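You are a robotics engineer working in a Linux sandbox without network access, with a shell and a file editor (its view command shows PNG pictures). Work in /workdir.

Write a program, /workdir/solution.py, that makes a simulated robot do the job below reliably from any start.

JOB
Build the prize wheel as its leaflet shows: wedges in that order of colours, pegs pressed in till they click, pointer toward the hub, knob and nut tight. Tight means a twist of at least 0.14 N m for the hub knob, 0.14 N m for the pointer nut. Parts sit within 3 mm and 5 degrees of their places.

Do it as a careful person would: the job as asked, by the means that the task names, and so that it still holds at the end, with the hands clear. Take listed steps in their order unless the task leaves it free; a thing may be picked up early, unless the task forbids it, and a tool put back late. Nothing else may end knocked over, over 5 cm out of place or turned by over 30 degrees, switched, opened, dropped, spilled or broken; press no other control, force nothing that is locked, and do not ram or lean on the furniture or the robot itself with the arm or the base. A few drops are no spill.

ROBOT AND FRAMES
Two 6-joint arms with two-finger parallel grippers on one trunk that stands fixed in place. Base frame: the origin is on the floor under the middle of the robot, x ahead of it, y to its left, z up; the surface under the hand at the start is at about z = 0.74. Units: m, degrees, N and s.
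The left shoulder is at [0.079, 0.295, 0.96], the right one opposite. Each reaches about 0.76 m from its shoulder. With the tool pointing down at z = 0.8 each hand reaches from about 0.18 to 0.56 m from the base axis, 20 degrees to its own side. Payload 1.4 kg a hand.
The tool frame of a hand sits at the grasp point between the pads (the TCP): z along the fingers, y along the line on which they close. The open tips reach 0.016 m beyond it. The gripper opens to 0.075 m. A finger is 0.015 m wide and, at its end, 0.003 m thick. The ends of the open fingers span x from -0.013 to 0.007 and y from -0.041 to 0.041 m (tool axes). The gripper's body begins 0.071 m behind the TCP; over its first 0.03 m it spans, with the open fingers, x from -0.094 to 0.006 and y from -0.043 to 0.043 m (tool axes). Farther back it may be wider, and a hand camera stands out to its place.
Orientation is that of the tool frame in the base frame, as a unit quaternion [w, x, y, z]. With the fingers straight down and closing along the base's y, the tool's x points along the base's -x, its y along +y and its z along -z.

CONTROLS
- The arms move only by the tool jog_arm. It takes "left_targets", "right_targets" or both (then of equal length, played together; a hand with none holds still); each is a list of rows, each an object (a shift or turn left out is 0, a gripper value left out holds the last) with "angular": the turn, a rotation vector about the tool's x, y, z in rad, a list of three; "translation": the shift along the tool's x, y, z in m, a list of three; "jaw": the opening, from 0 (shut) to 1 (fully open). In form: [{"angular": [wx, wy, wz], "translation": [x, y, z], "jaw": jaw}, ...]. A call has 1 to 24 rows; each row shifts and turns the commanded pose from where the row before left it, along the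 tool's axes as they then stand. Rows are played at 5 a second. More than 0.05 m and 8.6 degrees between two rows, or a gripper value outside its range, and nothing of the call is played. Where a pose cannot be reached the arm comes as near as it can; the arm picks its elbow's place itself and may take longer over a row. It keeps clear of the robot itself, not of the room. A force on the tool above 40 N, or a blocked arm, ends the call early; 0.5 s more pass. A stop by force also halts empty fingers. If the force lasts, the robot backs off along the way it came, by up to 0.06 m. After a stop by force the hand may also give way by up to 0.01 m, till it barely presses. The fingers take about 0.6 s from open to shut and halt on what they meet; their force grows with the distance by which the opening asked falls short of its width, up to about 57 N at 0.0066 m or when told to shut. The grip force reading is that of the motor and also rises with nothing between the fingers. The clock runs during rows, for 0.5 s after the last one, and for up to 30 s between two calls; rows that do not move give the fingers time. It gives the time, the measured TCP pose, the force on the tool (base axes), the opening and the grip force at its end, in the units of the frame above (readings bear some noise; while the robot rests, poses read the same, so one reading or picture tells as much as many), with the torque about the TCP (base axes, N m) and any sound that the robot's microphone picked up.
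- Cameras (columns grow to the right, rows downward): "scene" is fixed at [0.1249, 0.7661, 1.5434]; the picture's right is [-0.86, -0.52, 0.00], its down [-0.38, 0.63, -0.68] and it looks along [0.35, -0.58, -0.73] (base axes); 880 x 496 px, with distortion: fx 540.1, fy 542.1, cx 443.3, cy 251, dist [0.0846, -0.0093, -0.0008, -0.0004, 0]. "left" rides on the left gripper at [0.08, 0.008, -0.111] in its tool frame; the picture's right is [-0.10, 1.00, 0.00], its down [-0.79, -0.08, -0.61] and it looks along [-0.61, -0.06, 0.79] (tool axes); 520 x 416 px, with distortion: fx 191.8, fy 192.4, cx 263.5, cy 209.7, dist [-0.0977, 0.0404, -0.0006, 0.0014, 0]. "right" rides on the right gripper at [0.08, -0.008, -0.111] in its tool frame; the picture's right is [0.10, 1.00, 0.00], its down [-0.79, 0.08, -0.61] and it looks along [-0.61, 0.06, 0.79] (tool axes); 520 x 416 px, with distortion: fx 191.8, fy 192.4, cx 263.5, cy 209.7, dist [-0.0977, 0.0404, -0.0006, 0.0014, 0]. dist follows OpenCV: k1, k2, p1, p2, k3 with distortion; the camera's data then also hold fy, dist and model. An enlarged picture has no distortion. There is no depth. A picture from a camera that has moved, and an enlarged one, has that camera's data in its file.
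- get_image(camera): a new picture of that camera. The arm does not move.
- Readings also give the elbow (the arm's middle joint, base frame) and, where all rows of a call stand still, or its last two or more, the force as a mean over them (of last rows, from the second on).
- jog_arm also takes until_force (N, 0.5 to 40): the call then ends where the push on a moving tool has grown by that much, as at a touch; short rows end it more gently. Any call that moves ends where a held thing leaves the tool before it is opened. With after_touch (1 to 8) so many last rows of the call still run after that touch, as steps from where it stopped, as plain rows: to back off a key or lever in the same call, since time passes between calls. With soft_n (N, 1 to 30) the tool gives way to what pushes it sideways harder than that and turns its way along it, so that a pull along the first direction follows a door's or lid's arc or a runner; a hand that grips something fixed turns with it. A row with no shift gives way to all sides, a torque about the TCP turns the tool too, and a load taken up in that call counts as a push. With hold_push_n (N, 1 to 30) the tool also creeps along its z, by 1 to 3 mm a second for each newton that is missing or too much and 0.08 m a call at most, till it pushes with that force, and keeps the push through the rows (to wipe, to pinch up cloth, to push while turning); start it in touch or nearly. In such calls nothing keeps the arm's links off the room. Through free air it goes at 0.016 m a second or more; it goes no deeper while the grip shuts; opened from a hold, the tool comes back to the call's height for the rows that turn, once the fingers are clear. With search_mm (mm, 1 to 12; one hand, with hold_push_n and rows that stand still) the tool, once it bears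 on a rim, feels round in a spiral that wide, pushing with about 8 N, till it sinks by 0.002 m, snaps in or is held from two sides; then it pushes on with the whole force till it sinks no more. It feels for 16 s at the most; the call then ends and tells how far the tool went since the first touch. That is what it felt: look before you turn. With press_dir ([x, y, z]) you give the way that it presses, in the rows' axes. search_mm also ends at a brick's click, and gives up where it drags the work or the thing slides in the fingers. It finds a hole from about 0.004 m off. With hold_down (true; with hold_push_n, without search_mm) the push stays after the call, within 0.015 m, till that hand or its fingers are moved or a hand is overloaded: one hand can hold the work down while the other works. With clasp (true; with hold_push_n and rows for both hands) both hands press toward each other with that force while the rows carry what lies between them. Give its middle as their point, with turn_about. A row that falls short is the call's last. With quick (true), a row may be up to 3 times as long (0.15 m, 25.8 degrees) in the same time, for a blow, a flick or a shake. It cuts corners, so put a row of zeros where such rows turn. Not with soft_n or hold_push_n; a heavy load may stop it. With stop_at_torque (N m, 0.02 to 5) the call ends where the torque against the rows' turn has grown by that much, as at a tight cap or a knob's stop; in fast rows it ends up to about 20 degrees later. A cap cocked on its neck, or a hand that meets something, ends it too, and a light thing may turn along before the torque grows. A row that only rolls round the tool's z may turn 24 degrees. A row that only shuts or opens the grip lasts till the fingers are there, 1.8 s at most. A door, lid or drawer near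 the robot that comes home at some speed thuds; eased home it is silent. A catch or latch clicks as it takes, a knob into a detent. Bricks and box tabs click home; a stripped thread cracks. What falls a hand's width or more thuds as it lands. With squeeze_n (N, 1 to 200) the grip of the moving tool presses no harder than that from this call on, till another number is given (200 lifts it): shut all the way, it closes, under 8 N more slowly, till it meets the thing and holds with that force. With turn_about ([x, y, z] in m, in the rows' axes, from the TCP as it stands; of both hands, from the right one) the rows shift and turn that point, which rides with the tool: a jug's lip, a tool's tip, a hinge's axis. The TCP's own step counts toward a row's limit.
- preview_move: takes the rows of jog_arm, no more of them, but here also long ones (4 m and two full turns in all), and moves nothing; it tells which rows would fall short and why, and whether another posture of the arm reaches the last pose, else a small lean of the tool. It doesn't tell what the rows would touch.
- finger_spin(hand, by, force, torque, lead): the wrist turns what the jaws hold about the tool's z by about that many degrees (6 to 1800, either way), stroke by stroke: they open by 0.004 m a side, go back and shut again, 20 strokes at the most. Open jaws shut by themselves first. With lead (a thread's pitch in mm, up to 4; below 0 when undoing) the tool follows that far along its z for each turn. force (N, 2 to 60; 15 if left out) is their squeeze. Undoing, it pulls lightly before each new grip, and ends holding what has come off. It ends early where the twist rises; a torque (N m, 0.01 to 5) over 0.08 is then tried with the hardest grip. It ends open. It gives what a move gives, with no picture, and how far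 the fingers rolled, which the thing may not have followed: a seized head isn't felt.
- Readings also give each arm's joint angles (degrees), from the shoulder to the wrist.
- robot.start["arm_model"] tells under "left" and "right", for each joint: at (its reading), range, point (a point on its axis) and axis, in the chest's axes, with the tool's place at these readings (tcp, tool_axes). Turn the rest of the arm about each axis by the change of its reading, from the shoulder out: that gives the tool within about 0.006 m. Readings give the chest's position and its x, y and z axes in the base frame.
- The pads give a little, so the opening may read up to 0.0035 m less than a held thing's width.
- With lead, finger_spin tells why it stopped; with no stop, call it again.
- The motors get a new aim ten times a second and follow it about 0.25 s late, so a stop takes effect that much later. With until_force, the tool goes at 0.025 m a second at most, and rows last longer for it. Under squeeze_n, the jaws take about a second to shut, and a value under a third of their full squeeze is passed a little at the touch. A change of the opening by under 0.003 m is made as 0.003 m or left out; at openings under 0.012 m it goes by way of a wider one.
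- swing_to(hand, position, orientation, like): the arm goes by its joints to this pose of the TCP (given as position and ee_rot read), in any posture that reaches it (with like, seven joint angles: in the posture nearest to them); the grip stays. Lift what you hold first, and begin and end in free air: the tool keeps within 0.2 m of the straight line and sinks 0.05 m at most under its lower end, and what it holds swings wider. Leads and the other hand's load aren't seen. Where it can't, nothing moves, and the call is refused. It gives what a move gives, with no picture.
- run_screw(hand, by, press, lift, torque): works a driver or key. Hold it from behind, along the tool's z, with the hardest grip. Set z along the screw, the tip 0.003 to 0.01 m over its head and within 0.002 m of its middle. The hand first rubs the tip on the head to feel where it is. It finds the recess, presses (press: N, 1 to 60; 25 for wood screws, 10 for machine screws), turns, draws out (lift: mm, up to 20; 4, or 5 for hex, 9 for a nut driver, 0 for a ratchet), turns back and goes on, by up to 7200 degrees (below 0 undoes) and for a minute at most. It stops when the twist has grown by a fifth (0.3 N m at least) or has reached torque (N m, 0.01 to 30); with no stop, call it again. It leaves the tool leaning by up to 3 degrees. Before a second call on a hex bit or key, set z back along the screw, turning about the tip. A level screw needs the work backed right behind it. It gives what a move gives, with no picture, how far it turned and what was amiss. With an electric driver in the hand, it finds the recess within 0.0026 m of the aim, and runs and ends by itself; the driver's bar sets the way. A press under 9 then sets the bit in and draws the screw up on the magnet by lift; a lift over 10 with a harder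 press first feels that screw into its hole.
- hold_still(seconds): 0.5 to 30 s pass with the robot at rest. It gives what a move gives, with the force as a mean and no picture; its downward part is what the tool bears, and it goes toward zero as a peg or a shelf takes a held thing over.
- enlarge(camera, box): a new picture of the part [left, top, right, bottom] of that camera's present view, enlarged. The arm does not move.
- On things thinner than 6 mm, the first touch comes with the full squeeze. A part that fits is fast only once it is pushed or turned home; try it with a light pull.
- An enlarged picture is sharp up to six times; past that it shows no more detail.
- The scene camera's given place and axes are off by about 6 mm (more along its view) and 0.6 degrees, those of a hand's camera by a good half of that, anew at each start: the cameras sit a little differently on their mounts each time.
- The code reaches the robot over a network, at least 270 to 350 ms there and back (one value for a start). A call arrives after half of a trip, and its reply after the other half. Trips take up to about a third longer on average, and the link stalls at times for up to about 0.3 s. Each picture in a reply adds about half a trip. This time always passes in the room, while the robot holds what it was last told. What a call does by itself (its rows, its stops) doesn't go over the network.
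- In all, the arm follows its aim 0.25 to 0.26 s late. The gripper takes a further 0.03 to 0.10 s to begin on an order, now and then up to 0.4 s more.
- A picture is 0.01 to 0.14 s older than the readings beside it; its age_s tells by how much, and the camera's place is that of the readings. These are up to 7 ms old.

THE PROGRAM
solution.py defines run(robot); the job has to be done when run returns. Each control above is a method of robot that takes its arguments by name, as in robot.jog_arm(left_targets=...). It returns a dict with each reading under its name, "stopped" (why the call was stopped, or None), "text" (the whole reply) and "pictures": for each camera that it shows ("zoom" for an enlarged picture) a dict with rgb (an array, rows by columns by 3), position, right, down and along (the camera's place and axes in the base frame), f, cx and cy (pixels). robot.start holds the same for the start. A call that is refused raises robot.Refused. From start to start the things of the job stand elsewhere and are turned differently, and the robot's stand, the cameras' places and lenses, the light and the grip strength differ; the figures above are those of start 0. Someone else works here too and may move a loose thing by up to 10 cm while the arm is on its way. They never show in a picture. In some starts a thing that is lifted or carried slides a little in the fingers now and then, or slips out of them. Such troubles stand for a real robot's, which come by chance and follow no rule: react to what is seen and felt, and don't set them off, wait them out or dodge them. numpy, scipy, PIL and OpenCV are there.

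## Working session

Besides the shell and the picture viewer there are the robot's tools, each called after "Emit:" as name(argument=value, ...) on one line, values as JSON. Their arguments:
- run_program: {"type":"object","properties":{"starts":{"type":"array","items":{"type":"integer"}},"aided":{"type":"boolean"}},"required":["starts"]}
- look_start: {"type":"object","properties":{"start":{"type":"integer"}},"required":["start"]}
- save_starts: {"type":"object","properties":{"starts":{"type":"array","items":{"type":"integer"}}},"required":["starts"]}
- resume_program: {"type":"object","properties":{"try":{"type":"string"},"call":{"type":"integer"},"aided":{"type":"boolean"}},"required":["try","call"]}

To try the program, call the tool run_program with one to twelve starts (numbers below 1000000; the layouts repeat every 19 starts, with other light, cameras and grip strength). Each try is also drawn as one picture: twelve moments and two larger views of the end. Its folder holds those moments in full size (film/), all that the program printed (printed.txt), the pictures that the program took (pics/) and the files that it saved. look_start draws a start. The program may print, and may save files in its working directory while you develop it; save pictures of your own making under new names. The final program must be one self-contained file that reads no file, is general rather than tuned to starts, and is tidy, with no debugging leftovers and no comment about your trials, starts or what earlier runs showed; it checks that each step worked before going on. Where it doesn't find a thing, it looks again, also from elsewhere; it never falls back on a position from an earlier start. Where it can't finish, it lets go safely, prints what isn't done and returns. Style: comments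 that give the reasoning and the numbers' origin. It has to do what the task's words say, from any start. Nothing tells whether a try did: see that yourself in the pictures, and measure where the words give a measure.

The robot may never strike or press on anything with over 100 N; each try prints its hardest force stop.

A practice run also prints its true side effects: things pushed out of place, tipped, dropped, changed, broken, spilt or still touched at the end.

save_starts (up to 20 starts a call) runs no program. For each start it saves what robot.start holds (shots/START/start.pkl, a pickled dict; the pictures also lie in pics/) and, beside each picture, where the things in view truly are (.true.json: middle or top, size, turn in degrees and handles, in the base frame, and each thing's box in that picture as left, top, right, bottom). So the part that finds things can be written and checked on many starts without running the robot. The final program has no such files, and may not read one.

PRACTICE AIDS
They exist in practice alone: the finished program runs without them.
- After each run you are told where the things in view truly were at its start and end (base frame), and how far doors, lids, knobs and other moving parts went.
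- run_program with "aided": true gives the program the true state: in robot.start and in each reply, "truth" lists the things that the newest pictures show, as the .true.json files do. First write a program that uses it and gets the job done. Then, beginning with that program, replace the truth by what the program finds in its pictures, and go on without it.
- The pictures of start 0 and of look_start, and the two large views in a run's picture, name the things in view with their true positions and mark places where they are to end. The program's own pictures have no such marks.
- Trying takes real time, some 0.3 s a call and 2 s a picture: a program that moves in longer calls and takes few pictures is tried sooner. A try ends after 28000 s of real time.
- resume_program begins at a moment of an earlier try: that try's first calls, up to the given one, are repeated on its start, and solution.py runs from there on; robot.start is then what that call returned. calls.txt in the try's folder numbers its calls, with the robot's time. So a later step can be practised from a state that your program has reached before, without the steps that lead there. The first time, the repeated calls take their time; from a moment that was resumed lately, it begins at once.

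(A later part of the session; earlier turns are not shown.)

```bash
cd /workdir/dev/src; wc -l *; cat 70_hands.py
```

```text
   113 00_head.py
    96 10_chain.py
   252 20_arm.py
   108 30_calib.py
   101 40_shapes.py
    64 42_parts.py
   139 44_kinds.py
   115 45_fit.py
   243 50_find.py
    71 55_bench.py
   126 60_plan.py
   231 62_model.py
   292 70_hands.py
   248 75_fitting.py
   105 78_review.py
   235 80_job.py
  2539 total
# ---------------------------------------------------------------------------------------------
# Looking, taking and putting
# ---------------------------------------------------------------------------------------------

HOVER = 45 * MM     # over a grip: near enough for a sharp look, and the open fingers hide nothing
SQUEEZE = 35        # N
# A held part: its pose in tool axes, the gap, the arm's trim without it, and where it came from.
Load = collections.namedtuple("Load", "part pose width trim origin")


def flattened(pose, height):
    return upright(at_height(place_of(pose), height), yaw_of(pose))


def box_around(point, size):
    return point + size * np.array(list(itertools.product((-1, 1), repeat=3)))


class Hands:
    """Moves one arm at a time, while the other waits at its side."""

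    def __init__(self, robot):
        self.arms = [Arm(robot, side) for side in SIDES]
        self.bench = Bench(self.arms)
        self.arm, self.load = self.arms[0], None
        self.shaken = False    # whether the hand is still where a mishap left it
        self.unsure = False    # whether the assembly has to be looked over before the work goes on

    def park(self):
        self.travel(self.arm.berth, FULL_GAP)

    def use(self, arm):
        if arm is not self.arm:
            self.park()
            self.arm = arm

    @property
    def load_skin(self):
        return self.load and carry(self.load.pose, skin(self.load.part.shape.solids, 8 * MM))

    def travel(self, goal, gap=None):
        """Straight up as far as needed, across by the joints, and straight down to the goal."""
        arm, obstacles, load = self.arm, self.bench.obstacles(), self.load_skin
        for ease, floor in itertools.product((2, 1, 0), np.arange(0.04, 0.27, 0.02)):
            ends = [shift(z=max(floor - pose[2, 3], 0)) @ pose for pose in (arm.pose, goal)]
            up = arm.line(arm.pose, ends[0], 30 * MM)
            down = arm.line(goal, ends[1], 30 * MM)[::-1]
            across = arm.chain.pose(np.vstack([up[-1], arm.chain.steps(up[-1], down[0], 15 * MM)]))
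            if obstacles.clears(across, max(arm.gap, gap or 0), ease, load).all():
                break
        else:
            raise Trouble("the hand has no free way")
        note('travel', arm.side, 'ease', ease, 'floor', floor, level=1 + (ease == 2))  # dev
        arm.sweep([*up, *down, arm.chain.joints(goal)], gap)
        arm.settle(goal, 10 * MM)

    def look_round(self, point, size, count=3):
        """Pictures of a place from several sides, as steep as the arm allows."""
        self.use(min(self.arms, key=lambda arm: apart(arm.chain.base, point) - 0.1 * (arm is self.arm)))
        arm, pictures = self.arm, []
        sides, slants = np.mgrid[-60:61:20, 5:66:10].reshape(2, -1) * DEG
        heading = np.arctan2(*(point - arm.chain.base)[1::-1])
        # The fingers hide the middle of the view; it is free 15 degrees off the tool's axis.
        sight = np.array([-np.sin(15 * DEG), 0, np.cos(15 * DEG)])
        tools = (hand_pose(point, heading + sides, slants - 15 * DEG)
                 @ shift(*(-max(0.24, 2.2 * size) * sight - place_of(arm.mount()))))
        tools = np.vstack([shift(z=rise) @ tools for rise in (0.0, 0.04)])
        worth = np.exp(-strain(arm, tools, 0.0)) * self.bench.obstacles().clears(tools, FULL_GAP, 2)
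        while len(pictures) < count and worth.max() > 0:
            tool = tools[worth.argmax()]
            self.travel(tool, FULL_GAP)
            pictures.append(arm.picture(point + size * np.array([[1, 0, 0], [-1, 0, 0], [0, 1, 0], [0, -1, 0]])))
            eyes = place_of(tools @ arm.mount())
            worth *= np.minimum(length(eyes - place_of(tool @ arm.mount())) / 0.15, 1) ** 2
        return pictures

    def screens(self, picture, but=()):
        """What may stand between the camera and the thing looked at."""
        things = [(part.shape, part.pose) for part in self.bench.placed(but)]
        things = [thing for thing in things if apart(place_of(thing[1]), place_of(picture.pose)) < 0.35]
        if self.load and self.load.part not in but:
            things.append((self.load.part.shape, picture.tool @ self.load.pose))
        return [(picture.hand, picture.tool)] + things

    def spot(self, part, spread):
        """A close look at a part. Returns where it is seen, and how sure it is that this is the part."""
        middle = carry(part.pose, part.shape.corners).mean(0)
        picture = self.arm.picture(box_around(middle, 0.3 * part.shape.size + 6 * MM))
        screens = self.screens(picture, [part]) + [(FLOOR, part.footing)] * (not part.fitted)
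        seen = observe(picture, part.shape, part.pose, spread, screens)
        # Seen at a glancing angle, colours pale; sharp edges then make up for that.
        merit = seen.quality * max(colour_fit([picture], part.shape, seen.pose, part.colour), 0.5)
        show(picture, 'spot ' + part.name, part.shape, part.pose, seen, merit)  # dev
        return seen.pose, merit

    def sight(self, parts, point, size, yaw):
        """A look round this point at parts of the assembly that move as one; yaw is their doubt in degrees."""
        bench = self.bench
        picture = self.arm.picture(box_around(point, size))
        pose, shape = flattened(parts[0].pose, bench.height_of(parts[0])), joined(parts)
        seen = observe(picture, shape, pose, spread_of(0.25, yaw, 2, 0.6), self.screens(picture, parts))
        show(picture, 'sight ' + parts[0].name, shape, parts[0].pose, seen, 0)  # dev
        if seen.quality < 0.28:
            raise Trouble(f"the {parts[0].name} is not where it was")
        bench.move_on_axle(parts, seen.pose)

    def opening(self, tool, width, part):
        """How wide the fingers may open round the part, with the tool there."""
        wide, narrow = opened(width, OPENINGS)
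        return wide if self.bench.obstacles([part]).clears(tool, wide, 1) else narrow

    def reach_for(self, part, tool, gap):
        """Down from above until the open fingers are round the part."""
        arm = self.arm
        top = carry(part.pose, part.shape.corners)[:, 2].max()
        tips = carry(tool, hand_shape(0).corners)[:, 2].min()
        over = shift(z=np.clip(top - tips + 5 * MM, 0, HOVER)) @ tool
        arm.glide(over, 12 * MM, jaw=gap)
        arm.settle(over, 1.5 * MM)
        arm.glide(tool, 5 * MM)
        note('reach', part.name, (place_of(arm.pose) - place_of(tool)) / MM)  # dev
        if length(place_of(arm.pose) - place_of(tool)) > 2.2 * MM:
            arm.settle(tool, 1.5 * MM)
        if length(place_of(arm.pose) - place_of(tool)) > 4 * MM:
            raise Trouble(f"the fingers did not get round the {part.name}")

    def close_on(self, part, width, squeeze=SQUEEZE):
        self.arm.grip(0.0, squeeze)
        note('gap', self.arm.gap / MM, 'of', width / MM, level=1 + (squeeze < 20))  # dev
        # The pads give by up to 3.5 mm.
        if not -4.5 * MM < self.arm.gap - width < 2 * MM:
            raise Trouble(f"the fingers did not close on the {part.name}")

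    def take(self, part, grip):
        arm, gap = self.arm, self.opening(part.pose @ grip.approach, grip.span, part)
        self.travel(shift(z=HOVER) @ part.pose @ grip.approach, gap)
        pose, merit = self.spot(part, spread_of(0.5, 0.3 / max(part.shape.size, 0.05), 2.5, 0.8))
        if merit < 0.3:
            part.lose()
            raise Trouble(f"the {part.name} is not where it was")
        part.lay(pose)
        if arm.slack(arm.chain.joints(part.pose @ grip.approach)) < 2 * DEG:
            raise Trouble(f"the {part.name} lies too far off for this grip")
        self.reach_for(part, part.pose @ grip.approach, gap)
        self.close_on(part, grip.width)
        # The fingers have centred the part between them and turned it square to them.
        part.pose = part.pose @ grip.approach @ inverse(grip.hold)
        held = inverse(arm.pose) @ part.pose
        held = shift(y=inverse(grip.hold)[1, 3] - held[1, 3]) @ held
        self.load, part.pose = Load(part, held, arm.gap, arm.trim, part.pose), None
        self.draw_in()

    def draw_in(self):
        """No part is raised high at the table's edge, for what fell to the floor would be out of reach."""
        arm, inside, place = self.arm, self.bench.inside, place_of(self.load.origin)
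        steps = np.mgrid[-90:91:30, -90:91:30, 40:81:20].reshape(3, -1).T * MM
        gain = np.minimum(inside[cell_of(place + steps)], 0.11) - inside[cell_of(place)]
        worth = gain - 0.2 * apart(steps, np.zeros(2)) - 0.4 * steps[:, 2]
        obstacles, load = self.bench.obstacles(), self.load_skin
        for step in steps[np.argsort(-worth)[:np.sum(worth > 0)]]:
            over, goal = shift(z=step[2]) @ arm.pose, shift(*step) @ arm.pose
            way = arm.line(over, goal, 25 * MM)
            if np.isfinite(strain(arm, goal)) and obstacles.clears(arm.chain.pose(way), arm.gap, 2, load).all():
                note('draw in', inside[cell_of(place)] / MM, step / MM)  # dev
                return arm.sweep([*arm.line(arm.pose, over, 25 * MM), *way])

    def check_load(self):
        """Looks how the part sits in the fingers."""
        arm, (part, held, width, *_) = self.arm, self.load
        if arm.gap < width - 4 * MM:
            raise Trouble(f"the {part.name} slipped out of the fingers")
        picture = arm.picture(carry(arm.pose @ held, 1.15 * part.shape.corners - 0.15 * part.shape.corners.mean(0)))
        # Between the pads it can slide and swing, but hardly move along their closing line.
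        axes = np.kron(np.eye(2), picture.tool[:3, :3])
        firm, loose = (axes @ np.diag(np.r_[np.multiply(turns, DEG), np.multiply(shifts, MM)] ** 2) @ axes.T
                       for turns, shifts in (((1, 2, 2), (0.8, 0.8, 0.8)), ((2, 7, 4), (3.5, 1.2, 3.5))))
        hand = [(picture.hand, picture.tool)]
        seen = observe(picture, part.shape, picture.tool @ held, firm, hand)
        show(picture, 'held ' + part.name, part.shape, picture.tool @ held, seen, 0)  # dev
        for _ in range(3):
            other = observe(picture, part.shape, seen.pose, loose, hand)
            if other.quality < seen.quality + 0.05:
                break
            seen = other
            show(picture, 'SLID ' + part.name, part.shape, picture.tool @ held, seen, 0)  # dev
        if seen.quality < 0.4:
            raise Trouble(f"the {part.name} has shifted in the fingers")
        self.load = self.load._replace(pose=inverse(picture.tool) @ seen.pose)
        arm.tip = place_of(self.load.pose)
        note('  change in tool axes', difference(self.load.pose, held)[:3] / DEG, difference(self.load.pose, held)[3:] / MM, 'gap', arm.gap / MM)  # dev

    def height_over(self, goal):
        """How far the held part still is above this pose."""
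        return (self.arm.pose @ self.load.pose)[2, 3] - goal[2, 3]

    def lower(self, goal, most=6):
        """Down to the goal in steps so short that the soft arm cannot push hard; where the part
        sticks, with up to so many newtons more. Returns the height that is left."""
        arm, tool, push = self.arm, goal @ inverse(self.load.pose), 0.0
        left = self.height_over(goal)
        while push <= most and left > 1.2 * MM:
            before = left
            arm.glide(shift(z=max(before - 16 * MM, -0.5 * MM * most)) @ tool, 5 * MM, push)
            left = self.height_over(goal)
            note('lower', before / MM, '->', left / MM, 'push', push, (place_of(arm.pose @ self.load.pose) - place_of(goal))[:2] / MM, arm.force[2])  # dev
            if before - left < min(5 * MM, 0.5 * before):
                push += 3
        return left

    def let_go(self, pose):
        """Leaves the held part at this pose and draws the hand up."""
        arm, load = self.arm, self.load
        self.load, load.part.pose, arm.tip, arm.trim = None, pose, np.zeros(3), load.trim
        arm.grip(self.opening(arm.pose, load.width + 2 * MM, load.part))
        arm.glide(shift(z=HOVER) @ arm.pose)

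    def put_down(self, goal):
        self.travel(shift(z=20 * MM) @ goal @ inverse(self.load.pose))
        self.check_load()
        self.lower(goal)
        part = self.load.part
        self.let_go(shift(*(place_of(self.arm.pose @ self.load.pose) - place_of(goal))[:2]) @ goal)
        part.rest = min(part.rests, key=lambda rest: abs(rest.pose[2, 2] - goal[2, 2]))
        part.pose = flattened(part.footing, 0.0) @ part.rest.pose

    def withdraw(self):
        """After a mishap the hand rises clear, and what it still holds goes back where it came from."""
        arm, load = self.arm, self.load
        arm.send([arm.aim(arm.joints)] * 3)    # time for the fingers to shut, if they are empty
        if load and arm.gap < load.width - 4 * MM:
            load.part.lose(place_of(arm.pose))
            self.load, arm.trim = None, load.trim
        if not self.load:
            arm.tip = np.zeros(3)
            arm.grip(arm.gap + 8 * MM)
        arm.glide(shift(z=HOVER) @ arm.pose)
        if self.load:
            self.travel(shift(z=30 * MM) @ load.origin @ inverse(load.pose))
            self.lower(load.origin, 3)
            self.let_go(load.origin)
        self.shaken = False

    def slide(self, parts, handle, hold, width, path):
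        """Leads the first of these parts through these poses, with the tool at hold in its axes."""
        arm, part = self.arm, parts[0]
        gap = opened(width, OPENINGS[1] if part.fitted else OPENINGS[0])
        self.reach_for(handle, part.pose @ hold, gap)
        self.close_on(handle, width)
        held = inverse(arm.pose) @ part.pose
        for pose in path:
            arm.glide(pose @ hold, 8 * MM)
        # The drag bends the soft arm; so much farther it has to aim.
        arm.glide(nudged(pose @ hold, difference(pose @ hold, arm.pose)), 5 * MM)
        note('slid', difference(arm.pose @ held, path[-1]) * 1000)  # dev
        self.bench.move_on_axle(parts, flattened(arm.pose @ held, part.pose[2, 3]))
        arm.grip(gap)
        arm.glide(shift(z=HOVER + 0.01) @ arm.pose)

    def shoulder_line(self, tool):
        """Joint angles at this pose, and the turn of the shoulder alone that lowers the load by a metre.

        However the shoulder jerks, the load then keeps to a known arc, and is not pushed aside.
        """
        q = self.arm.chain.joints(tool)
        return q, np.eye(6)[1] / -self.arm.chain.jacobian(q, place_of(tool @ self.load.pose))[5, 1]

    def probe(self, goal, entry, enough):
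        """Tries to slip the held part onto its shaft or into its hole, which begins entry above the goal."""
        arm = self.arm
        q, per_metre = self.shoulder_line(shift(z=entry - 1 * MM) @ goal @ inverse(self.load.pose))
        if arm.slack(q - 7 * MM * per_metre) < 0:
            raise Trouble(f"the {self.load.part.name} has turned in the fingers by more than the arm can make up for")
        start = arm.chain.pose(q - 7 * MM * per_metre)
        arm.glide(start)
        arm.settle(start, 0.8 * MM, -arm.chain.jacobian(q, place_of(start @ self.load.pose))[3:] @ per_metre)
        start = arm.spare_heading(arm.chain.joints(start)[None])[0]
        # Friction takes up to 11 mm of the command; what is left pushes with 7 N at the most.
        for depths in ((8, 10, 12, 14, 16), (18, 19), (21, 22), (24, 25), (27, 28)):
            arm.send([arm.aim(start + depth * MM * per_metre) for depth in depths])
            sunk = entry - self.height_over(goal)
            note('probe sunk', sunk / MM, (place_of(arm.pose @ self.load.pose) - place_of(goal))[:2] / MM, arm.force)  # dev
            if sunk > 4 * MM:
                break
        return sunk > enough and apart(place_of(arm.pose @ self.load.pose), place_of(goal)) < 6 * MM

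    def comes_up(self):
        """Whether the held part follows a pull of some 3 N, which is half the weight of the stand."""
        arm, height = self.arm, self.arm.pose[2, 3]
        q, per_metre = self.shoulder_line(arm.pose)
        arm.send([arm.aim(q - rise * MM * per_metre) for rise in (0, 4, 7, 9, 11, 13, 13)])
        note('pull rise', (arm.pose[2, 3] - height) / MM, arm.force)  # dev
        return arm.pose[2, 3] - height > 3.5 * MM
```

```bash
cd /workdir/dev/src; cat 60_plan.py 62_model.py
```

```text
# ---------------------------------------------------------------------------------------------
# Choosing the arm, the grip and, where one grip will not do, a spot to put the part down between
# ---------------------------------------------------------------------------------------------

# The tool's pose and the part's width as the open fingers come down, and when they have closed.
Grip = collections.namedtuple("Grip", "approach span hold width")
Leg = collections.namedtuple("Leg", "cost part arm grip goal final")
NO_LEG = Leg(np.inf, None, None, None, None, False)
OPENINGS = np.array([9, 4]) * MM     # room beside each finger: as liked, and the least
REGRIP_COST, ROUGH_COST = 2.5, 2.5   # in the units of strain()
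STROKE = turn(2, -np.linspace(0, 52, 9) * DEG)


def opened(width, room):
    return np.minimum(width + 2 * room, FULL_GAP)


def strain(arm, tools, rise=0.03):
    """How awkward it is to bring the tool down to each pose from this high; inf if impossible."""
    q = arm.chain.joints(tools)
    slack = np.minimum(arm.slack(q), arm.slack(arm.chain.joints(shift(z=rise) @ tools)) + 2 * DEG)
    tilt, bend = np.pi - lean_of(tools), q[..., 2] - arm.chain.crook
    cost = (0.4 * (tilt / (30 * DEG)) ** 2 + 3 * np.maximum(1 - slack / (16 * DEG), 0) ** 2
            + 0.15 * q[..., 5] ** 2 + 0.3 * q[..., 4] ** 2)
    # A nearly straight elbow has no reach left to correct with, and its friction reads as a great force.
    cost += 4 * np.maximum(1 - (bend - LEAST_BEND) / (26 * DEG), 0) ** 2
    for bad in arm.shunned:
        cost += 1.5 * np.exp(-(length(q - bad) / (25 * DEG)) ** 2)
    return np.where(slack > 3 * DEG, cost, np.inf)


def crowding(obstacles, tools, widths, wanted):
    """What the neighbours add to the cost of the wanted tool poses, with the fingers opened."""
    cost, widths = np.full(wanted.shape, np.inf), np.broadcast_to(widths, wanted.shape)
    for width in np.unique(widths[wanted]):
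        these = wanted & (widths == width)
        _, first, back = np.unique(tools[these].round(4) + 0.0, axis=0, return_index=True, return_inverse=True)
        poses, extra = tools[these][first], np.full(len(first), np.inf)
        for price, room, ease in ((0, OPENINGS[0], 1), (0.7, OPENINGS[1], 1), (2, OPENINGS[1], 0)):
            left = np.nonzero(np.isinf(extra))[0]
            for batch in np.array_split(left, len(left) // 200 + 1):
                extra[batch[obstacles.clears(poses[batch], opened(width, room), ease)]] = price
        cost[these] = extra[back]
    return cost


def grip_costs(arms, obstacles, grips, poses, rise=0.03):
    """By arm, pose of the part and grip. Without obstacles, only the reach counts."""
    tools = poses[:, None] @ grips.tools
    cost = np.array([strain(arm, tools, rise) for arm in arms])
    if obstacles is not None:
        cost += crowding(obstacles, tools, grips.widths, np.isfinite(cost).any(0))
    return cost


def stroke_costs(arms, obstacles, grips, poses, rise=0.03):
    """Like grip_costs, for turning the part clockwise from straight above. An elbow that is nearly
    straight would drag the stand about with the least error."""
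    costs = [grip_costs(arms, obstacles, grips, poses @ step, rise) for step in STROKE[[0, 4, -1]]]
    tools = poses[:, None] @ grips.tools
    bend = np.array([arm.chain.joints(poses[:, None] @ STROKE[[0, -1], None, None] @ grips.tools)[..., 2].min(0)
                     - arm.chain.crook for arm in arms])
    stiff = 8 * np.maximum(1 - bend / (65 * DEG), 0) ** 2
    return np.where(lean_of(tools) > 179 * DEG, np.max(costs, axis=0) + stiff, np.inf)


def cheapest(costs):
    return np.unravel_index(costs.argmin(), costs.shape)


def best_of(legs):
    return min(legs, key=lambda leg: leg.cost, default=NO_LEG)


def free_spots(arms, room, part, lie):
    """Poses on the table where the part could lie like this, with their costs. room: map of the free radius."""
    lies = turn(2, np.arange(0, 360, 20 if part.period or abs(lie[2, 2]) < 0.99 else 360) * DEG) @ lie
    places, points = at_height(CELLS[::5, ::5][room[::5, ::5] > 14 * MM], 0.0), skin(part.shape.solids, 14 * MM)
    spare = np.transpose([room[cell_of(places[:, None] + carry(lie, points))].min(1) for lie in lies])
    cost = np.where(spare > 7 * MM, 2 * np.maximum(1 - spare / 0.045, 0) ** 2, np.inf)
    cost += 1.5 * apart(places, place_of(part.pose))[:, None]
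    # Some spots are for the left hand's reach, some for the right's, some for both.
    far = np.array([np.maximum(apart(places, arm.chain.base) - 0.45, 0) for arm in arms])
    keep = np.zeros(len(places), bool)
    for beyond in (far[0], far[1], far.max(0)):
        rank = cost.min(1) + 12 * beyond
        for _ in range(14):
            keep[rank.argmin()] = True
            rank[apart(places, places[rank.argmin()]) < 25 * MM] = np.inf
    place, lie = np.nonzero(keep[:, None] & np.isfinite(cost))
    return upright(places[place]) @ lies[lie], cost[place, lie]


def by_way_of_spot(arms, around, obstacles, spots, part, rough, finish, limit):
    """The cheapest move, below this limit, to a spot from which the part can go on.

    around and obstacles are what is in the way where it is taken and where it is put down.
    """
    rest, (poses, prices) = part.rest, spots
    reaching, holding = (rest.rough, rest.squared) if rough else (rest.firm, rest.firm)
    start = grip_costs(arms, around, reaching, part.pose[None]) + REGRIP_COST + rough * ROUGH_COST
    usable = np.nonzero(np.isfinite(start).any((0, 1)))[0]
    if start.min() + finish.min() >= limit:
        return NO_LEG
    start, held = start[..., usable], Grips(holding.tools[usable], holding.widths[usable])

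    def costs(obstacles, these):
        down = start + grip_costs(arms, obstacles, held, poses[these])
        up = grip_costs(arms, obstacles, rest.firm, poses[these])
        # If need be, it is put down once more on the way.
        onward = np.minimum((up + finish).min((0, 2)), up.min((0, 2)) + finish.min() + 3 * REGRIP_COST)
        return down + (onward + prices[these])[:, None]

    best, bounds = NO_LEG, costs(None, slice(None)).min((0, 2))
    for tried, k in enumerate(np.argsort(bounds)):
        if bounds[k] >= min(best.cost, limit) - 0.002 * tried:
            break
        total = costs(obstacles, [k])
        if total.min() < min(best.cost, limit):
            side, _, grip = cheapest(total)
            best = Leg(total.min(), part, arms[side], grip_of(reaching, holding, usable[grip]), poses[k], False)
    return best


def grip_of(reaching, holding, k):
    return Grip(reaching.tools[k], reaching.widths[k], holding.tools[k], holding.widths[k])
# ---------------------------------------------------------------------------------------------
# The state of the work
# ---------------------------------------------------------------------------------------------

# The leaflet's steps, in their order.
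STEPS = [["stand"], ["bearing"], ["disc"], [colour + " wedge" for colour in WEDGE_COLOURS],
         [f"peg {k + 1}" for k in range(6)], ["collar"], ["knob"], ["post"], ["pointer"], ["nut"]]
HOLE_RADIUS = 62 * MM
SPINS = turn(2, np.arange(0, 360, 15) * DEG)
# Where each part sits on the stand, and how far above that it slips onto its shaft or into its hole.
SEATS = {"bearing": (0, 20.8, 63.7), "disc": (0, 32.8, 51.7), "collar": (0, 64.8, 19.7), "knob": (0, 74.8, 9.7),
         "post": (ROD_X, 20.3, 79.7), "pointer": (ROD_X, 80.3, 19.7), "nut": (ROD_X, 90.3, 9.7)}
WEDGE_SEAT, WEDGE_ENTRY, PEG_SEAT, PEG_ENTRY = 12 * MM, 12 * MM, 3 * MM, 21 * MM    # over the disc's underside
PEG_PROUD = 8.5 * MM    # a peg drops only until its tip meets the narrow hole in the disc


class Bench:
    """Where everything is believed to be."""

    def __init__(self, arms):
        self.arms, self.parts = arms, kit()
        self.stand, self.disc = self.parts["stand"], self.parts["disc"]
        self.inside, self.fixtures = None, np.zeros(MAP_SIZE, np.float32)
        self.floor = 0.0

    def placed(self, but=()):
        return [part for part in self.parts.values() if part.pose is not None and part not in but]

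    def lost(self):
        return [part for part in self.parts.values() if part.pose is None]

    def due(self):
        """The parts that are left of the first step that is not done."""
        left = ([self.parts[name] for name in step if not self.parts[name].done] for step in STEPS)
        return next(filter(None, left), [])

    def obstacles(self, but=()):
        filling = self.disc.fitted and not self.parts["collar"].fitted
        guard = plan_of(ROD_GUARD, self.stand.pose) if filling else 0.0
        return Obstacles(np.maximum(self.fixtures, guard), self.placed(but))

    def room(self, obstacles):
        """For each cell, how far it is to the next thing or to the table's edge."""
        free = scipy.ndimage.distance_transform_edt(obstacles.heights == 0) * CELL
        return np.minimum(free, self.inside - 10 * MM)

    def shelf(self, height):
        """The cells within reach where a part or the rack has a top about this high."""
        tops = [plan_of(part.shape, part.pose) for part in self.placed()]
        tops.append(RACK_TOP * np.isclose(self.fixtures, RACK_TOP + 1 * MM))
        near = np.min([apart(CELLS, arm.chain.base) for arm in self.arms], axis=0) < 0.7
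        return near & (np.abs(np.array(tops) - height) < 2.5 * MM).any(0)

    def wheel(self):
        return [part for part in self.placed() if part.fitted and part.shape in (DISC, WEDGE, PEG)]

    def assembly(self):
        return [self.stand] + [part for part in self.placed([self.stand]) if part.fitted]

    def height_of(self, part):
        """Of the stand, or of the disc on it, as first measured from many sides."""
        return self.floor + (SEATS["disc"][1] * MM if part is self.disc else 0.0)

    def move_together(self, parts, pose):
        """Puts the first of these parts at pose, and the others with it."""
        change = pose @ inverse(parts[0].pose)
        for part in parts:
            part.pose = change @ part.pose

    def fixed(self):
        return [part for part in self.assembly() if part not in self.wheel()]

    def move_on_axle(self, parts, pose):
        """The wheel and the stand turn each by itself, but share the axle."""
        self.move_together(parts, pose)
        for group in (self.wheel(), self.fixed()):
            if group and group[0] is not parts[0]:
                self.move_together(group, shift(*(place_of(pose) - place_of(group[0].pose))[:2]) @ group[0].pose)

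    def seats(self, part):
        """The poses in which the part is where it belongs, and its way down to them."""
        if part.shape is WEDGE:
            first = next((other for other in self.wheel() if other.shape is WEDGE), None)
            if first is None:
                return self.free_holes(WEDGE) @ shift(z=WEDGE_SEAT), WEDGE_ENTRY
            onward = WEDGE_COLOURS.index(part.colour) - WEDGE_COLOURS.index(first.colour)
            slot = np.rint(yaw_of(inverse(self.disc.pose) @ first.pose) / (60 * DEG)) + onward
            return (self.disc.pose @ turn(2, slot * 60 * DEG) @ shift(HOLE_RADIUS, 0, WEDGE_SEAT))[None], WEDGE_ENTRY
        if part.shape is PEG:
            return (self.free_holes(PEG)[:, None] @ shift(z=PEG_SEAT) @ SPINS).reshape(-1, 4, 4), PEG_ENTRY
        x, z, entry = np.array(SEATS[part.name]) * MM
        # The pointer's tip is on its -x, where the hub is; the disc may have any turn.
        return self.stand.pose @ shift(x, 0, z) @ (SPINS[:1] if part.shape is POINTER else SPINS), entry

    def seat_under(self, part):
        """Of a wedge or peg that is on the wheel."""
        slot = np.rint(np.arctan2(*place_of(inverse(self.disc.pose) @ part.pose)[1::-1]) / (60 * DEG))
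        seat = self.disc.pose @ turn(2, slot * 60 * DEG) @ shift(HOLE_RADIUS)
        if part.shape is WEDGE:
            return seat @ shift(z=WEDGE_SEAT)
        return seat @ shift(z=PEG_SEAT) @ turn(2, yaw_of(inverse(seat) @ part.pose))

    def free_holes(self, shape):
        holes = self.disc.pose @ turn(2, np.arange(6) * 60 * DEG) @ shift(HOLE_RADIUS)
        filled = [place_of(part.pose) for part in self.wheel() if part.shape is shape]
        return np.array([hole for hole in holes if all(apart(place_of(hole), f) > 0.02 for f in filled)])

    def pick_cost(self, part, obstacles):
        firm, rough = (grip_costs(self.arms, obstacles, grips, part.pose[None]).min()
                       for grips in (part.rest.firm, part.rest.rough))
        return min(firm, rough + ROUGH_COST)

    def seat_costs(self, part, obstacles):
        """The grip_costs of getting the part into each of its seats."""
        goals, entry = self.seats(part)
        if part.shape in (KNOB, NUT):
            return stroke_costs(self.arms, obstacles, part.rest.firm, goals, entry + 0.02)
        if part.shape is PEG:
            pressing = grip_costs(self.arms, obstacles, PEG_HEAD, goals[::len(SPINS)]).min((0, 2))
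            return (grip_costs(self.arms, obstacles, part.rest.firm, shift(z=PEG_PROUD + 1 * MM) @ goals, 0.03)
                    + 0.5 * np.repeat(pressing, len(SPINS))[:, None])
        return grip_costs(self.arms, obstacles, part.rest.firm, goals, entry + 0.02)

    def detour(self, part, finish, reserved=0.0, limit=np.inf):
        """A move to a spot on the table. finish: the costs, by arm and firm grip, of what is to follow."""
        if part.rest.hanging:    # it would not stand on the table
            return NO_LEG
        around, obstacles = self.obstacles([part]), Obstacles(np.maximum(self.fixtures, reserved), self.placed([part]))
        spots, best = free_spots(self.arms, self.room(obstacles), part, part.rest.pose), NO_LEG
        for rough in (False, True):
            best = best_of([best, by_way_of_spot(self.arms, around, obstacles, spots, part, rough,
                                                 finish.min(1, keepdims=True), min(best.cost, limit))])
        return best

    def plan(self, parts):
        """The next move that brings one of these parts nearer to its seat."""
        legs, costs = [], []
        for part in parts:
            obstacles, firm = self.obstacles([part]), part.rest.firm
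            start = grip_costs(self.arms, obstacles, firm, part.pose[None])
            if part.rest.toppled:    # as it is round, its first grip stands for all
                goals, prices = free_spots(self.arms, self.room(obstacles), part, part.tipped_over)
                first = Grips(firm.tools[:1], firm.widths[:1])
                finish = grip_costs(self.arms, obstacles, first, goals) + prices[:, None]
            else:
                goals, finish = self.seats(part)[0], self.seat_costs(part, obstacles)
            side, goal, grip = cheapest(start + finish)
            goal = goals[goal] @ firm.tools[0] @ inverse(firm.tools[grip]) if part.rest.toppled else goals[goal]
            legs.append(Leg((start + finish).min(), part, self.arms[side], grip_of(firm, firm, grip), goal,
                            not part.rest.toppled))
            costs.append((start.min() + finish.min() + REGRIP_COST, finish))
        for part, (bound, finish) in zip(parts, costs):
            limit = best_of(legs).cost
            if np.isfinite(finish.min()) and (bound < limit or limit > finish.min() + REGRIP_COST + ROUGH_COST):
                legs.append(self.detour(part, finish, limit=limit))
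        return best_of(legs)

    def handier_turn(self, part):
        """The turn of the wheel that makes an awkward seat on it easy to get at; else 0."""
        home, angles, costs = self.disc.pose, np.array(sorted(range(-150, 181, 30), key=abs)) * DEG, []
        for angle in angles:
            price = bool(angle) * (1.2 + abs(angle) / np.pi)
            if price < min(costs, default=np.inf) - 1:
                self.move_together(self.wheel(), home @ turn(2, angle))
                costs.append(self.seat_costs(part, self.obstacles([part])).min() + price)
        self.move_together(self.wheel(), home)
        note('turn costs', np.array(costs))  # dev
        return angles[np.argmin(costs)]

    def choose_site(self, stuck):
        """A pose for the stand where knob and nut can be turned from straight above, the table it
        needs on the way and there, and the parts that lie on that; the stuck ones have to stay."""
        home, loose = self.stand.pose, self.placed([self.stand])
        corners = carry(home, mirrored(STAND_PLATE, 0) * MM)
        edge = along_lines(corners, np.roll(corners, 1, 0), 4 * MM)[0]
        moves = at_height(np.mgrid[-0.24:0.01:0.01, -0.12:0.125:0.01].reshape(2, -1).T, 0.0)
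        sites = upright(moves) @ home
        cost = np.zeros(len(sites))
        for name in ("knob", "nut"):
            x, z, _ = np.array(SEATS[name]) * MM
            cost += stroke_costs(self.arms, None, TURNING, sites @ shift(x, 0, z)).min((0, 2))
        cost += 8 * np.maximum(np.max([apart(place_of(sites), arm.chain.base) for arm in self.arms], 0) - 0.5, 0)
        swept = edge + moves[:, None, None] * np.linspace(0, 1, 25)[:, None, None]
        cost[(grown(self.fixtures, 6 * MM)[cell_of(swept[:, 2:])] > 0).any((1, 2))] = np.inf
        cost[self.inside[cell_of(swept[:, -1])].min(1) < 6 * MM] = np.inf
        cost += np.maximum(1 - self.inside[cell_of(place_of(sites))] / 0.16, 0)    # room for what drops off the wheel
        in_way = []
        for part in loose:
            away = scipy.ndimage.distance_transform_edt(plan_of(part.shape, part.pose) == 0) * CELL
            near = away[cell_of(swept)].min(2)
            in_way.append((near[:, 2:].min(1) < 7 * MM) | (near[:, -1] < 14 * MM)
                          | (away[cell_of(place_of(sites))] < 0.09))
            cost[in_way[-1]] += np.inf if part in stuck else 0.3 + 5 * part.shape.size
        k = cost.argmin()
        if np.isinf(cost[k]):
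            raise Trouble("there is no place for the stand within reach")
        # The way there and the finished wheel are kept free.
        reserved = np.max([plan_of(STAND, upright(moves[k] * share) @ home) for share in np.linspace(0, 1, 9)], 0)
        reserved = np.maximum(np.minimum(reserved, 0.02), plan_of(FINISHED, sites[k]))
        blocking = [part for part, blocks in zip(loose, in_way) if blocks[k]]
        for part in loose:    # what the wheel would shut in has to go too
            if part not in blocking + stuck:
                others = self.placed([part, self.stand, self.disc, *blocking])
                wheel = plan_of(STAND if part.shape in (BEARING, DISC) else FINISHED, sites[k])
                then = self.pick_cost(part, Obstacles(np.maximum(self.fixtures, wheel), others))
                if then > 3 and then > self.pick_cost(part, Obstacles(self.fixtures, others)) + 2:
                    blocking.append(part)
        return sites[k], reserved, blocking

    def plan_aside(self, part, site, reserved):
        """A move that gets the part out of the way, to where it is handy for the stand at this site."""
        # What matters of its seat is about where it is and which way up.
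        goals = site @ shift(ROD_X * MM * (part.name in ("post", "pointer", "nut")), 0, 0.06) @ SPINS
        finish = grip_costs(self.arms, None, part.rest.firm, goals[:1] if part.shape is POINTER else goals)
        return self.detour(part, np.minimum(finish, 12), reserved)

    def plan_access(self, part, site, reserved):
        """A move that takes a neighbour away from where the hand has to be to take this part."""
        loose, grips = self.placed([part, *self.assembly()]), part.rest.rough
        costs = grip_costs(self.arms, self.obstacles([part, *loose]), grips, part.pose[None]).min((0, 1))
        usable = np.nonzero(np.isfinite(costs))[0]
        tools, widths = part.pose @ grips.tools[usable], grips.widths[usable]
        blocks = np.array([crowding(Obstacles(0 * self.fixtures, [other]), tools, widths, usable >= 0) == np.inf
                           for other in loose]).reshape(len(loose), len(usable))
        for k in np.argsort(costs[usable] + 5 * blocks.sum(0))[:6]:
            hand = Shape(hand_shape(round(opened(widths[k], OPENINGS[0]) / MM)).solids + HAND_BACK)
            lane = np.maximum(reserved, np.minimum(plan_of(hand, tools[k]), 1 * MM))
            leg = best_of(self.plan_aside(other, site, lane) for other in itertools.compress(loose, blocks[:, k]))
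            if leg.part:
                return leg
        return NO_LEG
```

```bash
cd /workdir/dev/src; cat 44_kinds.py 80_job.py
```

```text
# Tool poses in a part's axes, each with the width of the part between the fingers.
Grips = collections.namedtuple("Grips", "tools widths")
AROUND, ALONG, ACROSS = range(0, 360, 15), (0, 180), (90, 270)
BITE_POINT = 9 * MM    # so far beyond the TCP the pads' overlap with a flat part is centred
# Degrees. Past -35 the hand's body would meet the table, past 51 its camera.
TILTS = (-28, -20, -10, 0, 8, 16, 24, 31, 37, 42)
ROUGH_TILTS = (-20, 0, 20, 34, 42, 46, 50, 53)
# From this tilt the hand can turn a toppled part over by so much; the rest of the way it rocks by itself.
TIPPING, TIP_OVER = (-28,), 76 * DEG


def grips_at(bites, tilts, pose=np.eye(4), skews=(0,)):
    """A bite is (x, y, height of the fingertips, width, headings), in millimetres and degrees in the
    axes of the table on which the part lies at pose; the fingers close across the heading."""
    x, y, tip, width, heading, tilt, skew = np.transpose(
        [(*np.multiply(bite[:4], MM), *np.multiply([heading, tilt, skew], DEG))
         for bite in bites for heading in bite[4] for tilt in tilts for skew in (skews if bite[4] is ALONG else [0])])
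    corners = np.array([[7.3, 15.5], [-4.5, 16]]) * MM - [0, BITE_POINT]    # of a fingertip
    drop = (corners @ [np.sin(tilt), np.cos(tilt)]).max(0)
    short = 4 * MM * (tilt > 48 * DEG)    # at the very end of its reach, the hand uses the tips' upper corners
    tools = (upright(np.c_[x, y, tip + drop], heading + skew) @ shift(-short)
             @ hand_pose(np.zeros(3), 0.0, tilt) @ shift(z=-BITE_POINT))
    return Grips(inverse(pose) @ tools, width / np.cos(skew) + 14 * MM * np.abs(np.tan(skew)))


class Rest:
    """A way of lying on the table, and how the fingers can take the part then.

    The firm grips are for fitting it. The rough ones only fetch it from far off or out of a corner;
    a slim part that is taken askew swings square as the fingers close.
    """

    def __init__(self, bites, pose=np.eye(4), spare_bites=(), tilts=TILTS):
        self.pose, self.upright = pose, abs(pose[2, 2]) > 0.99
        self.hanging, self.toppled = pose[2, 3] < 0, tilts is TIPPING
        self.firm = grips_at(bites, tilts, pose)
        self.rough, self.squared = (grips_at([*bites, *spare_bites], ROUGH_TILTS, pose, skews)
                                    for skews in ((0, 22, -22, 42, -42), (0,) * 5))


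def lying(height, middle, lean=90):
    """A round part on its side: the point this far up its axis is at that height."""
    return shift(z=height * MM) @ turn(1, lean * DEG) @ shift(z=-middle * MM)


class Part:
    """One piece of the kit. period is the turn about its z that maps it onto itself (0: any)."""

    def __init__(self, name, shape, colour, period, rests):
        self.name, self.shape, self.colour, self.period, self.rests = name, shape, colour, period, rests
        self.pose = None       # where it is, or None while that is not known or it is held
        self.rest = rests[0]
        self.fitted = False    # whether it is in its place on the stand
        self.fast = False      # whether a peg has clicked, or a thread is tight
        self.strokes = 0       # given to its thread so far
        self.lost_at = []      # the places where it went missing
        self.sought = 0        # searches that were in vain since then

    def lose(self, place=None):
        self.lost_at.append(place_of(self.pose) if place is None else place)
        self.pose, self.fitted, self.fast, self.strokes, self.sought = None, False, False, 0, 0

    def merit_needed(self, pose):
        """For a find to count. Corners of other things reach 0.5, so the first search for a part that
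        went missing asks for that much; and for more at a place where it has been missed before."""
        missed = sum(apart(place, place_of(pose)) < 10 * MM for place in self.lost_at)
        return (0.5 if self.lost_at and not self.sought else 0.4) + 0.1 * missed

    @property
    def done(self):
        return self.fitted and (self.fast or self.shape not in (PEG, KNOB, NUT))

    @property
    def footing(self):
        """The upright frame on the floor under it."""
        up = self.rest.pose[2, :3]
        # A round part on its side may have rolled; that makes no difference.
        spin = 0.0 if self.rest.upright else np.arctan2(*self.pose[2, 1::-1]) - np.arctan2(up[1], up[0])
        frame = self.pose @ turn(2, spin) @ inverse(self.rest.pose)
        return upright(place_of(frame), yaw_of(frame))

    @property
    def tipped_over(self):
        """How it lies when its first firm grip has turned it over, with it and the fingers just off the table."""
        lie, finger = turn(1, -min(TIP_OVER, lean_of(self.rest.pose))) @ self.rest.pose, hand_shape(0).solids[0]
        corners = np.vstack([self.shape.corners, carry(self.rest.firm.tools[0], finger.corners)])
        return shift(z=2.5 * MM - carry(lie, corners)[:, 2].min()) @ lie

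    def lay(self, pose):
        """Takes this pose, without the small errors that would have it lean or sink into the table."""
        self.pose = pose
        square = self.footing @ self.rest.pose
        if square[:3, 2] @ pose[:3, 2] > np.cos(3 * DEG):
            self.pose = shift(z=-min(self.footing[2, 3], 0.0)) @ square


# From the leaflet's view from above, anticlockwise, beginning under the pointer.
WEDGE_COLOURS = ("red", "yellow", "blue", "orange", "green", "purple")
# A peg in its hole. At these tilts the soft wrist stands straight over the fingertips.
PEG_HEAD = grips_at([(0, 0, 26, 14, AROUND)], (9, 15))
TURNING = grips_at([(0, 0, 10, 29, AROUND)], (0,))    # stands for knob and nut where only the reach counts
RACK_TOP = 18 * MM    # the wooden bar for the pegs, whose holes are 14.5 mm deep


def kit():
    """The parts, with the ways in which each can lie on the table, the usual one first."""

    def round_grip(tip, width):
        return Rest([(0, 0, tip, width, AROUND)])

    def on_side(width, middle, top):
        low = width / 2 - 7
        spare = [(0, 0, low, width, ALONG), (top / 2 - middle, 0, low, top, ACROSS)]
        return Rest([(0, 0, low, width, (0,))], lying(width / 2, middle), spare, TIPPING)

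    def on_head(width, top):
        return Rest([(0, 0, 2.5, width, AROUND)], shift(z=top * MM) @ turn(1, np.pi), tilts=TIPPING)

    # A wedge is taken between its inner edge and its arc, or between a side and the far corner.
    wedge = [Rest([(-7, 0, 4.5, 50, ACROSS), (-8.5, -9.6, 2.5, 66.6, (30, 210)),
                   (-8.5, 9.6, 2.5, 66.6, (150, 330))])]
    peg = [Rest([(10.5, 0, 2, 14, ALONG)], lying(7, 18.5), [(-7, 0, 2, 8, ALONG), (0, 0, 2, 37, ACROSS)]),
           Rest([(0, 0, 10, 14, AROUND)], shift(z=-14.5 * MM), tilts=(0, 15, 30)), on_head(14, 37)]
    on_neck = Rest([(0, 0, 9, 29, (0,))], lying(16, 18, 62), [(0, 0, 9, 29, ALONG)], TIPPING)
    knob = [round_grip(11, 29), on_side(29, 18, 28.5), on_head(29, 28.5), on_neck]
    post = [round_grip(42, 21),
            Rest([(16, 0, 3, 21, ALONG)], lying(10.5, 30), [(-16, 0, 3, 21, ALONG), (0, 0, 3, 60, ACROSS)])]
    pointer = [Rest([(-4, 0, 2.5, 16.2, ALONG)], spare_bites=[(-20, 0, 2.5, 60, ACROSS)])]
    parts = [Part("stand", STAND, "navy", 360 * DEG, [round_grip(42, 10)]),
             Part("bearing", BEARING, "white", 0, [round_grip(2.5, 32), on_side(32, 6, 12)]),
             Part("disc", DISC, "white", 60 * DEG, [round_grip(19, 28)])]
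    parts += [Part(colour + " wedge", WEDGE, colour, 360 * DEG, wedge) for colour in WEDGE_COLOURS]
    parts += [Part(f"peg {k + 1}", PEG, "white", 0, peg) for k in range(6)]
    parts += [Part("collar", COLLAR, "yellow", 0, [round_grip(2.5, 24), on_side(24, 5, 10)]),
              Part("knob", KNOB, "red", 0, knob),
              Part("post", POST, "black", 0, post),
              Part("pointer", POINTER, "red", 360 * DEG, pointer),
              Part("nut", NUT, "black", 0, [round_grip(7, 21), on_side(21, 13, 19.5), on_head(21, 19.5)])]
    return {part.name: part for part in parts}
# ---------------------------------------------------------------------------------------------
# The job
# ---------------------------------------------------------------------------------------------

# Views of the table for the left hand (mirrored for the right): x, y, height, heading, tilt. They
# also move every joint widely, which the calibration needs.
SURVEY = [(0.30, 0.42, 0.24, 0, 0), (0.42, 0.50, 0.19, -20, 15), (0.55, 0.36, 0.21, 10, 17),
          (0.42, 0.35, 0.18, -70, 45), (0.36, 0.33, 0.19, 0, -15), (0.40, 0.25, 0.29, -55, 20),
          (0.50, 0.20, 0.19, 10, 15), (0.30, 0.17, 0.23, 50, 5), (0.50, 0.10, 0.23, -10, 30),
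          (0.38, 0.08, 0.19, -100, -15), (0.46, -0.02, 0.22, -15, 35), (0.32, 0.05, 0.26, -20, 15),
          (0.40, 0.22, 0.18, -15, 55)]
# Middles of the patches in which the table is searched from near by.
AREAS = np.array([(x, y, 0.0) for y in (0.55, 0.33, 0.11, -0.11, -0.33) for x in (0.38, 0.6)])
# What a part may lie on besides the table: a flat part, the rack, the stand's plate, the disc, a wedge.
FLOORS = (12 * MM, RACK_TOP, 20 * MM, 44.8 * MM, 56.8 * MM)

MOVES = 150                 # about 50 make the whole job
MISHAPS, REPEATS = 25, 4    # put up with in all, and of the same one


class Job(Fitter):

    @property
    def setbacks(self):
        """What is worth another attempt. A ValueError comes from a fit or plan that had nothing to go by."""
        return Trouble, self.arm.robot.Refused, ValueError

    def survey(self):
        """Pictures of the whole table from both hands."""
        pictures = []
        for arm in self.arms:
            self.arm, side = arm, np.sign(arm.chain.base[1])
            for x, y, z, heading, tilt in SURVEY:
                arm.sweep([arm.chain.joints(hand_pose([x, y * side, z], heading * side * DEG, tilt * DEG))], FULL_GAP)
                pictures.append(arm.picture())
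            arm.sweep([arm.chain.joints(arm.berth)])
        return pictures

    def find(self, plans, parts):
        """Gives these parts the likeliest poses that no other part has."""
        bench, kinds = self.bench, collections.defaultdict(list)
        for part in sorted(parts, key=lambda part: -part.shape.size):
            kinds[part.shape, part.colour].append(part)
        for alike in kinds.values():
            finds = [find for plan in plans for find in plan.candidates(alike[0], len(alike), bench.placed())]
            for merit, pose, rest in sorted(finds, key=lambda find: -find[0]):
                if alike and merit > alike[0].merit_needed(pose) and not is_taken(alike[0], pose, bench.placed()):
                    part = alike.pop(0)
                    part.pose, part.rest = pose, rest
                    note('found', part.name, merit, place_of(pose) / MM, part.rests.index(rest), level=1 + (len(parts) > 3))  # dev

    def find_lost(self, pictures):
        """On the table first, then on top of other things."""
        bench = self.bench
        overlooked = [part for part in bench.lost() if not part.lost_at]
        self.find([Plan(pictures)], bench.lost())
        for part in set(overlooked) - set(bench.lost()):    # till now it was taken for a fixture
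            bench.fixtures[grown(plan_of(part.shape, part.pose), 10 * MM) > 0] = 0
        if bench.lost():
            shelves = [(floor, bench.shelf(floor)) for floor in FLOORS]
            self.find([Plan(pictures, floor, 2, shelf) for floor, shelf in shelves if shelf.any()], bench.lost())
        for part in bench.placed(bench.assembly()):
            part.lay(part.pose)

    def prepare(self):
        """Calibrates both arms on the room, and finds the kit."""
        self.arms[1].sweep([self.arms[1].chain.joints(self.arms[1].berth)])
        pictures = self.survey()
        calibrate(self.arms, pictures)
        self.take_stock(pictures)

    def take_stock(self, pictures):
        bench, parts = self.bench, list(self.bench.parts.values())
        for arm in self.arms:
            arm.table_shade = table_shade([picture for picture in pictures if picture.arm is arm])
        self.find([Plan(pictures, 0.0, 7)], [part for part in parts if part.shape.size > 0.09])
        level(self.arms, pictures, parts)
        for part in parts:
            part.pose = None
        self.find([Plan(pictures)], parts)
        level(self.arms, pictures, parts)
        bench.inside, bench.fixtures = table_and_fixtures(pictures, bench.placed())
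        self.find_lost(pictures)
        bench.inside, bench.fixtures = table_and_fixtures(pictures, bench.placed())

    def search(self, part):
        """Looks for a lost part round the place where it last was, then all over the table."""
        # Each search is a little off the one before, for new views.
        bench, places = self.bench, AREAS + 0.03 * turn(2, 2.4 * (part.sought + len(part.lost_at)))[:3, 0]
        if part.lost_at:
            places = [at_height(part.lost_at[-1], 0.0), *places[np.argsort(apart(places, part.lost_at[-1]))]]
        for place in places:
            pictures = self.look_round(place, 0.13)
            for other in bench.placed(bench.assembly()):    # what fell may have knocked other things on
                near = apart(place_of(other.pose), place) < 0.13
                views = best_views(pictures, other.shape, other.pose, 3) if near else []
                if views and all(colour_fit([view], other.shape, other.pose, other.colour) < 0.35 for view in views):
                    note('gone', other.name)  # dev
                    other.lose()
            self.find_lost(pictures)
            if part.pose is not None:
                return
        part.sought, self.unsure = part.sought + 1, bench.stand.fitted    # it may have dropped into its seat
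        raise Trouble(f"the {part.name} is nowhere to be seen")

    def look_over(self):
        """Looks at the assembly from several sides, and corrects what is believed of it."""
        bench = self.bench
        review(bench, self.look_round(place_of(bench.stand.pose) + 0.04 * UP, 0.11), False)
        if any(part.shape in ON_ROD for part in bench.assembly() + bench.due()):
            review(bench, self.look_round(place_of(bench.stand.pose @ shift(ROD_X * MM, 0, 0.07)), 0.07), True)
        self.unsure = False

    def carry_out(self, leg):
        note('PLAN', leg.part.name, leg.arm.side, 'cost', leg.cost, 'final', leg.final, 'tilt', (np.pi - lean_of(leg.part.pose @ leg.grip.hold)) / DEG, 'width', leg.grip.width / MM, 'span', leg.grip.span / MM)  # dev
        self.use(leg.arm)
        self.take(leg.part, leg.grip)
        if leg.final:
            self.fit(leg.part, leg.goal)
        else:
            self.put_down(leg.goal)

    def bring_stand(self):
        """Clears the way for the stand, one part a time, and then draws it to where the hands work best."""
        bench, stand, stuck = self.bench, self.bench.stand, []
        while True:
            site, reserved, in_way = bench.choose_site(stuck)
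            note('SITE', place_of(site) / MM, [part.name for part in in_way])  # dev
            if not in_way:
                break
            for planner in (bench.plan_aside, bench.plan_access):
                leg = best_of(planner(part, site, reserved) for part in in_way)
                if leg.part:
                    return self.carry_out(leg)
            stuck += in_way
        if apart(place_of(site), place_of(stand.pose)) > 15 * MM:
            ends = np.array([stand.pose, site])
            costs = grip_costs(self.arms, bench.obstacles([stand]), stand.rest.firm, ends).sum(1)
            hold, width, _ = self.hover_over(stand, stand.rest.firm, costs)
            self.sight([stand], place_of(stand.pose), 0.08, 1)
            self.slide([stand], stand, hold, width, [site])
            self.sight([stand], place_of(stand.pose), 0.08, 4)
        stand.fitted = True

    def work_on(self, parts):
        """One move toward getting these parts of a step done."""
        bench, shape = self.bench, parts[0].shape
        for part in parts:    # a peg that has keeled over in its hole is taken out and put in again
            if shape is PEG and part.fitted and lean_of(part.pose) > 15 * DEG:
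                part.fitted, part.rest = False, part.rests[1]
        begun = [part for part in parts if part.fitted]
        if shape is STAND:
            self.bring_stand()
        elif begun:
            (self.press if shape is PEG else self.screw)(begun[0])
        else:
            leg = bench.plan(parts)
            if shape in (WEDGE, PEG) and (angle := bench.handier_turn(leg.part or parts[0])):
                return self.turn_wheel(angle)
            if np.isinf(leg.cost):
                site = bench.stand.pose
                leg = best_of(bench.plan_access(part, site, plan_of(FINISHED, site)) for part in parts)
            if np.isinf(leg.cost):
                parts[0].lose()    # it may be something else that lies there
                raise Trouble(f"no hand can move the {parts[0].name} as it has to")
            self.carry_out(leg)
        if shape in (WEDGE, PEG, NUT) and all(part.done for part in parts):
            self.unsure = True

    def advance(self):
        """Does the next thing that the state of the work calls for; False when there is none."""
        bench, parts = self.bench, self.bench.due()
        # The leaflet shows the red wedge under the pointer. That is set while the hub is free, and at the end.
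        red = bench.parts["red wedge"]
        askew = wrap(yaw_of(bench.stand.pose) - yaw_of(red.pose)) if not parts or parts[0].shape is COLLAR else 0.0
        # What was sought in vain waits for its turn: it may show once other things have been moved.
        at_hand = [part for part in parts if part.pose is not None]
        wanted = [part for part in bench.lost() if not part.sought or part in parts and not at_hand]
        if bench.inside is None:
            self.prepare()
        elif self.unsure and bench.stand.pose is not None:
            self.look_over()
        elif wanted:
            self.search(wanted[0])
        elif abs(askew) > 3 * DEG:
            self.turn_wheel(askew)
        elif parts:
            self.work_on(at_hand)
        else:
            return False
        return True

    def build(self):
        """Works on through mishaps, for as long as there is hope."""
        mishaps = collections.Counter()
        for _ in range(MOVES):
            try:
                if self.shaken:
                    self.withdraw()
                checkpoint(self)  # dev
                if not self.advance():
                    return
            except self.setbacks as trouble:
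                print(f"Mishap: {trouble}.")
                if not isinstance(trouble, Trouble): note(__import__('traceback').format_exc()[-900:])  # dev
                note('TROUBLE', trouble)  # dev
                mishaps[str(trouble)] += 1
                self.shaken = True
                self.arm.shunned.append(self.arm.joints)
                stand = self.bench.stand.pose
                self.unsure |= stand is not None and apart(place_of(self.arm.pose), place_of(stand)) < 0.13
                if sum(mishaps.values()) > MISHAPS or mishaps[str(trouble)] > REPEATS:
                    return

    def retire(self):
        """Leaves the hands empty and clear, and says how the job stands."""
        for move in [self.withdraw] * self.shaken + [self.park]:
            try:
                move()
            except self.setbacks as trouble:
                print(f"Mishap: {trouble}.")
        undone = [part.name for part in self.bench.parts.values() if not part.done]
        if undone or self.unsure:
            print("Not done:", ", ".join(undone) or "the last look over the wheel")
        else:
            print("The prize wheel is built.")
        note('RESULT', undone)  # dev


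def run(robot):
    job = Job(robot)
    try:
        job.build()
    finally:
        job.retire()
```

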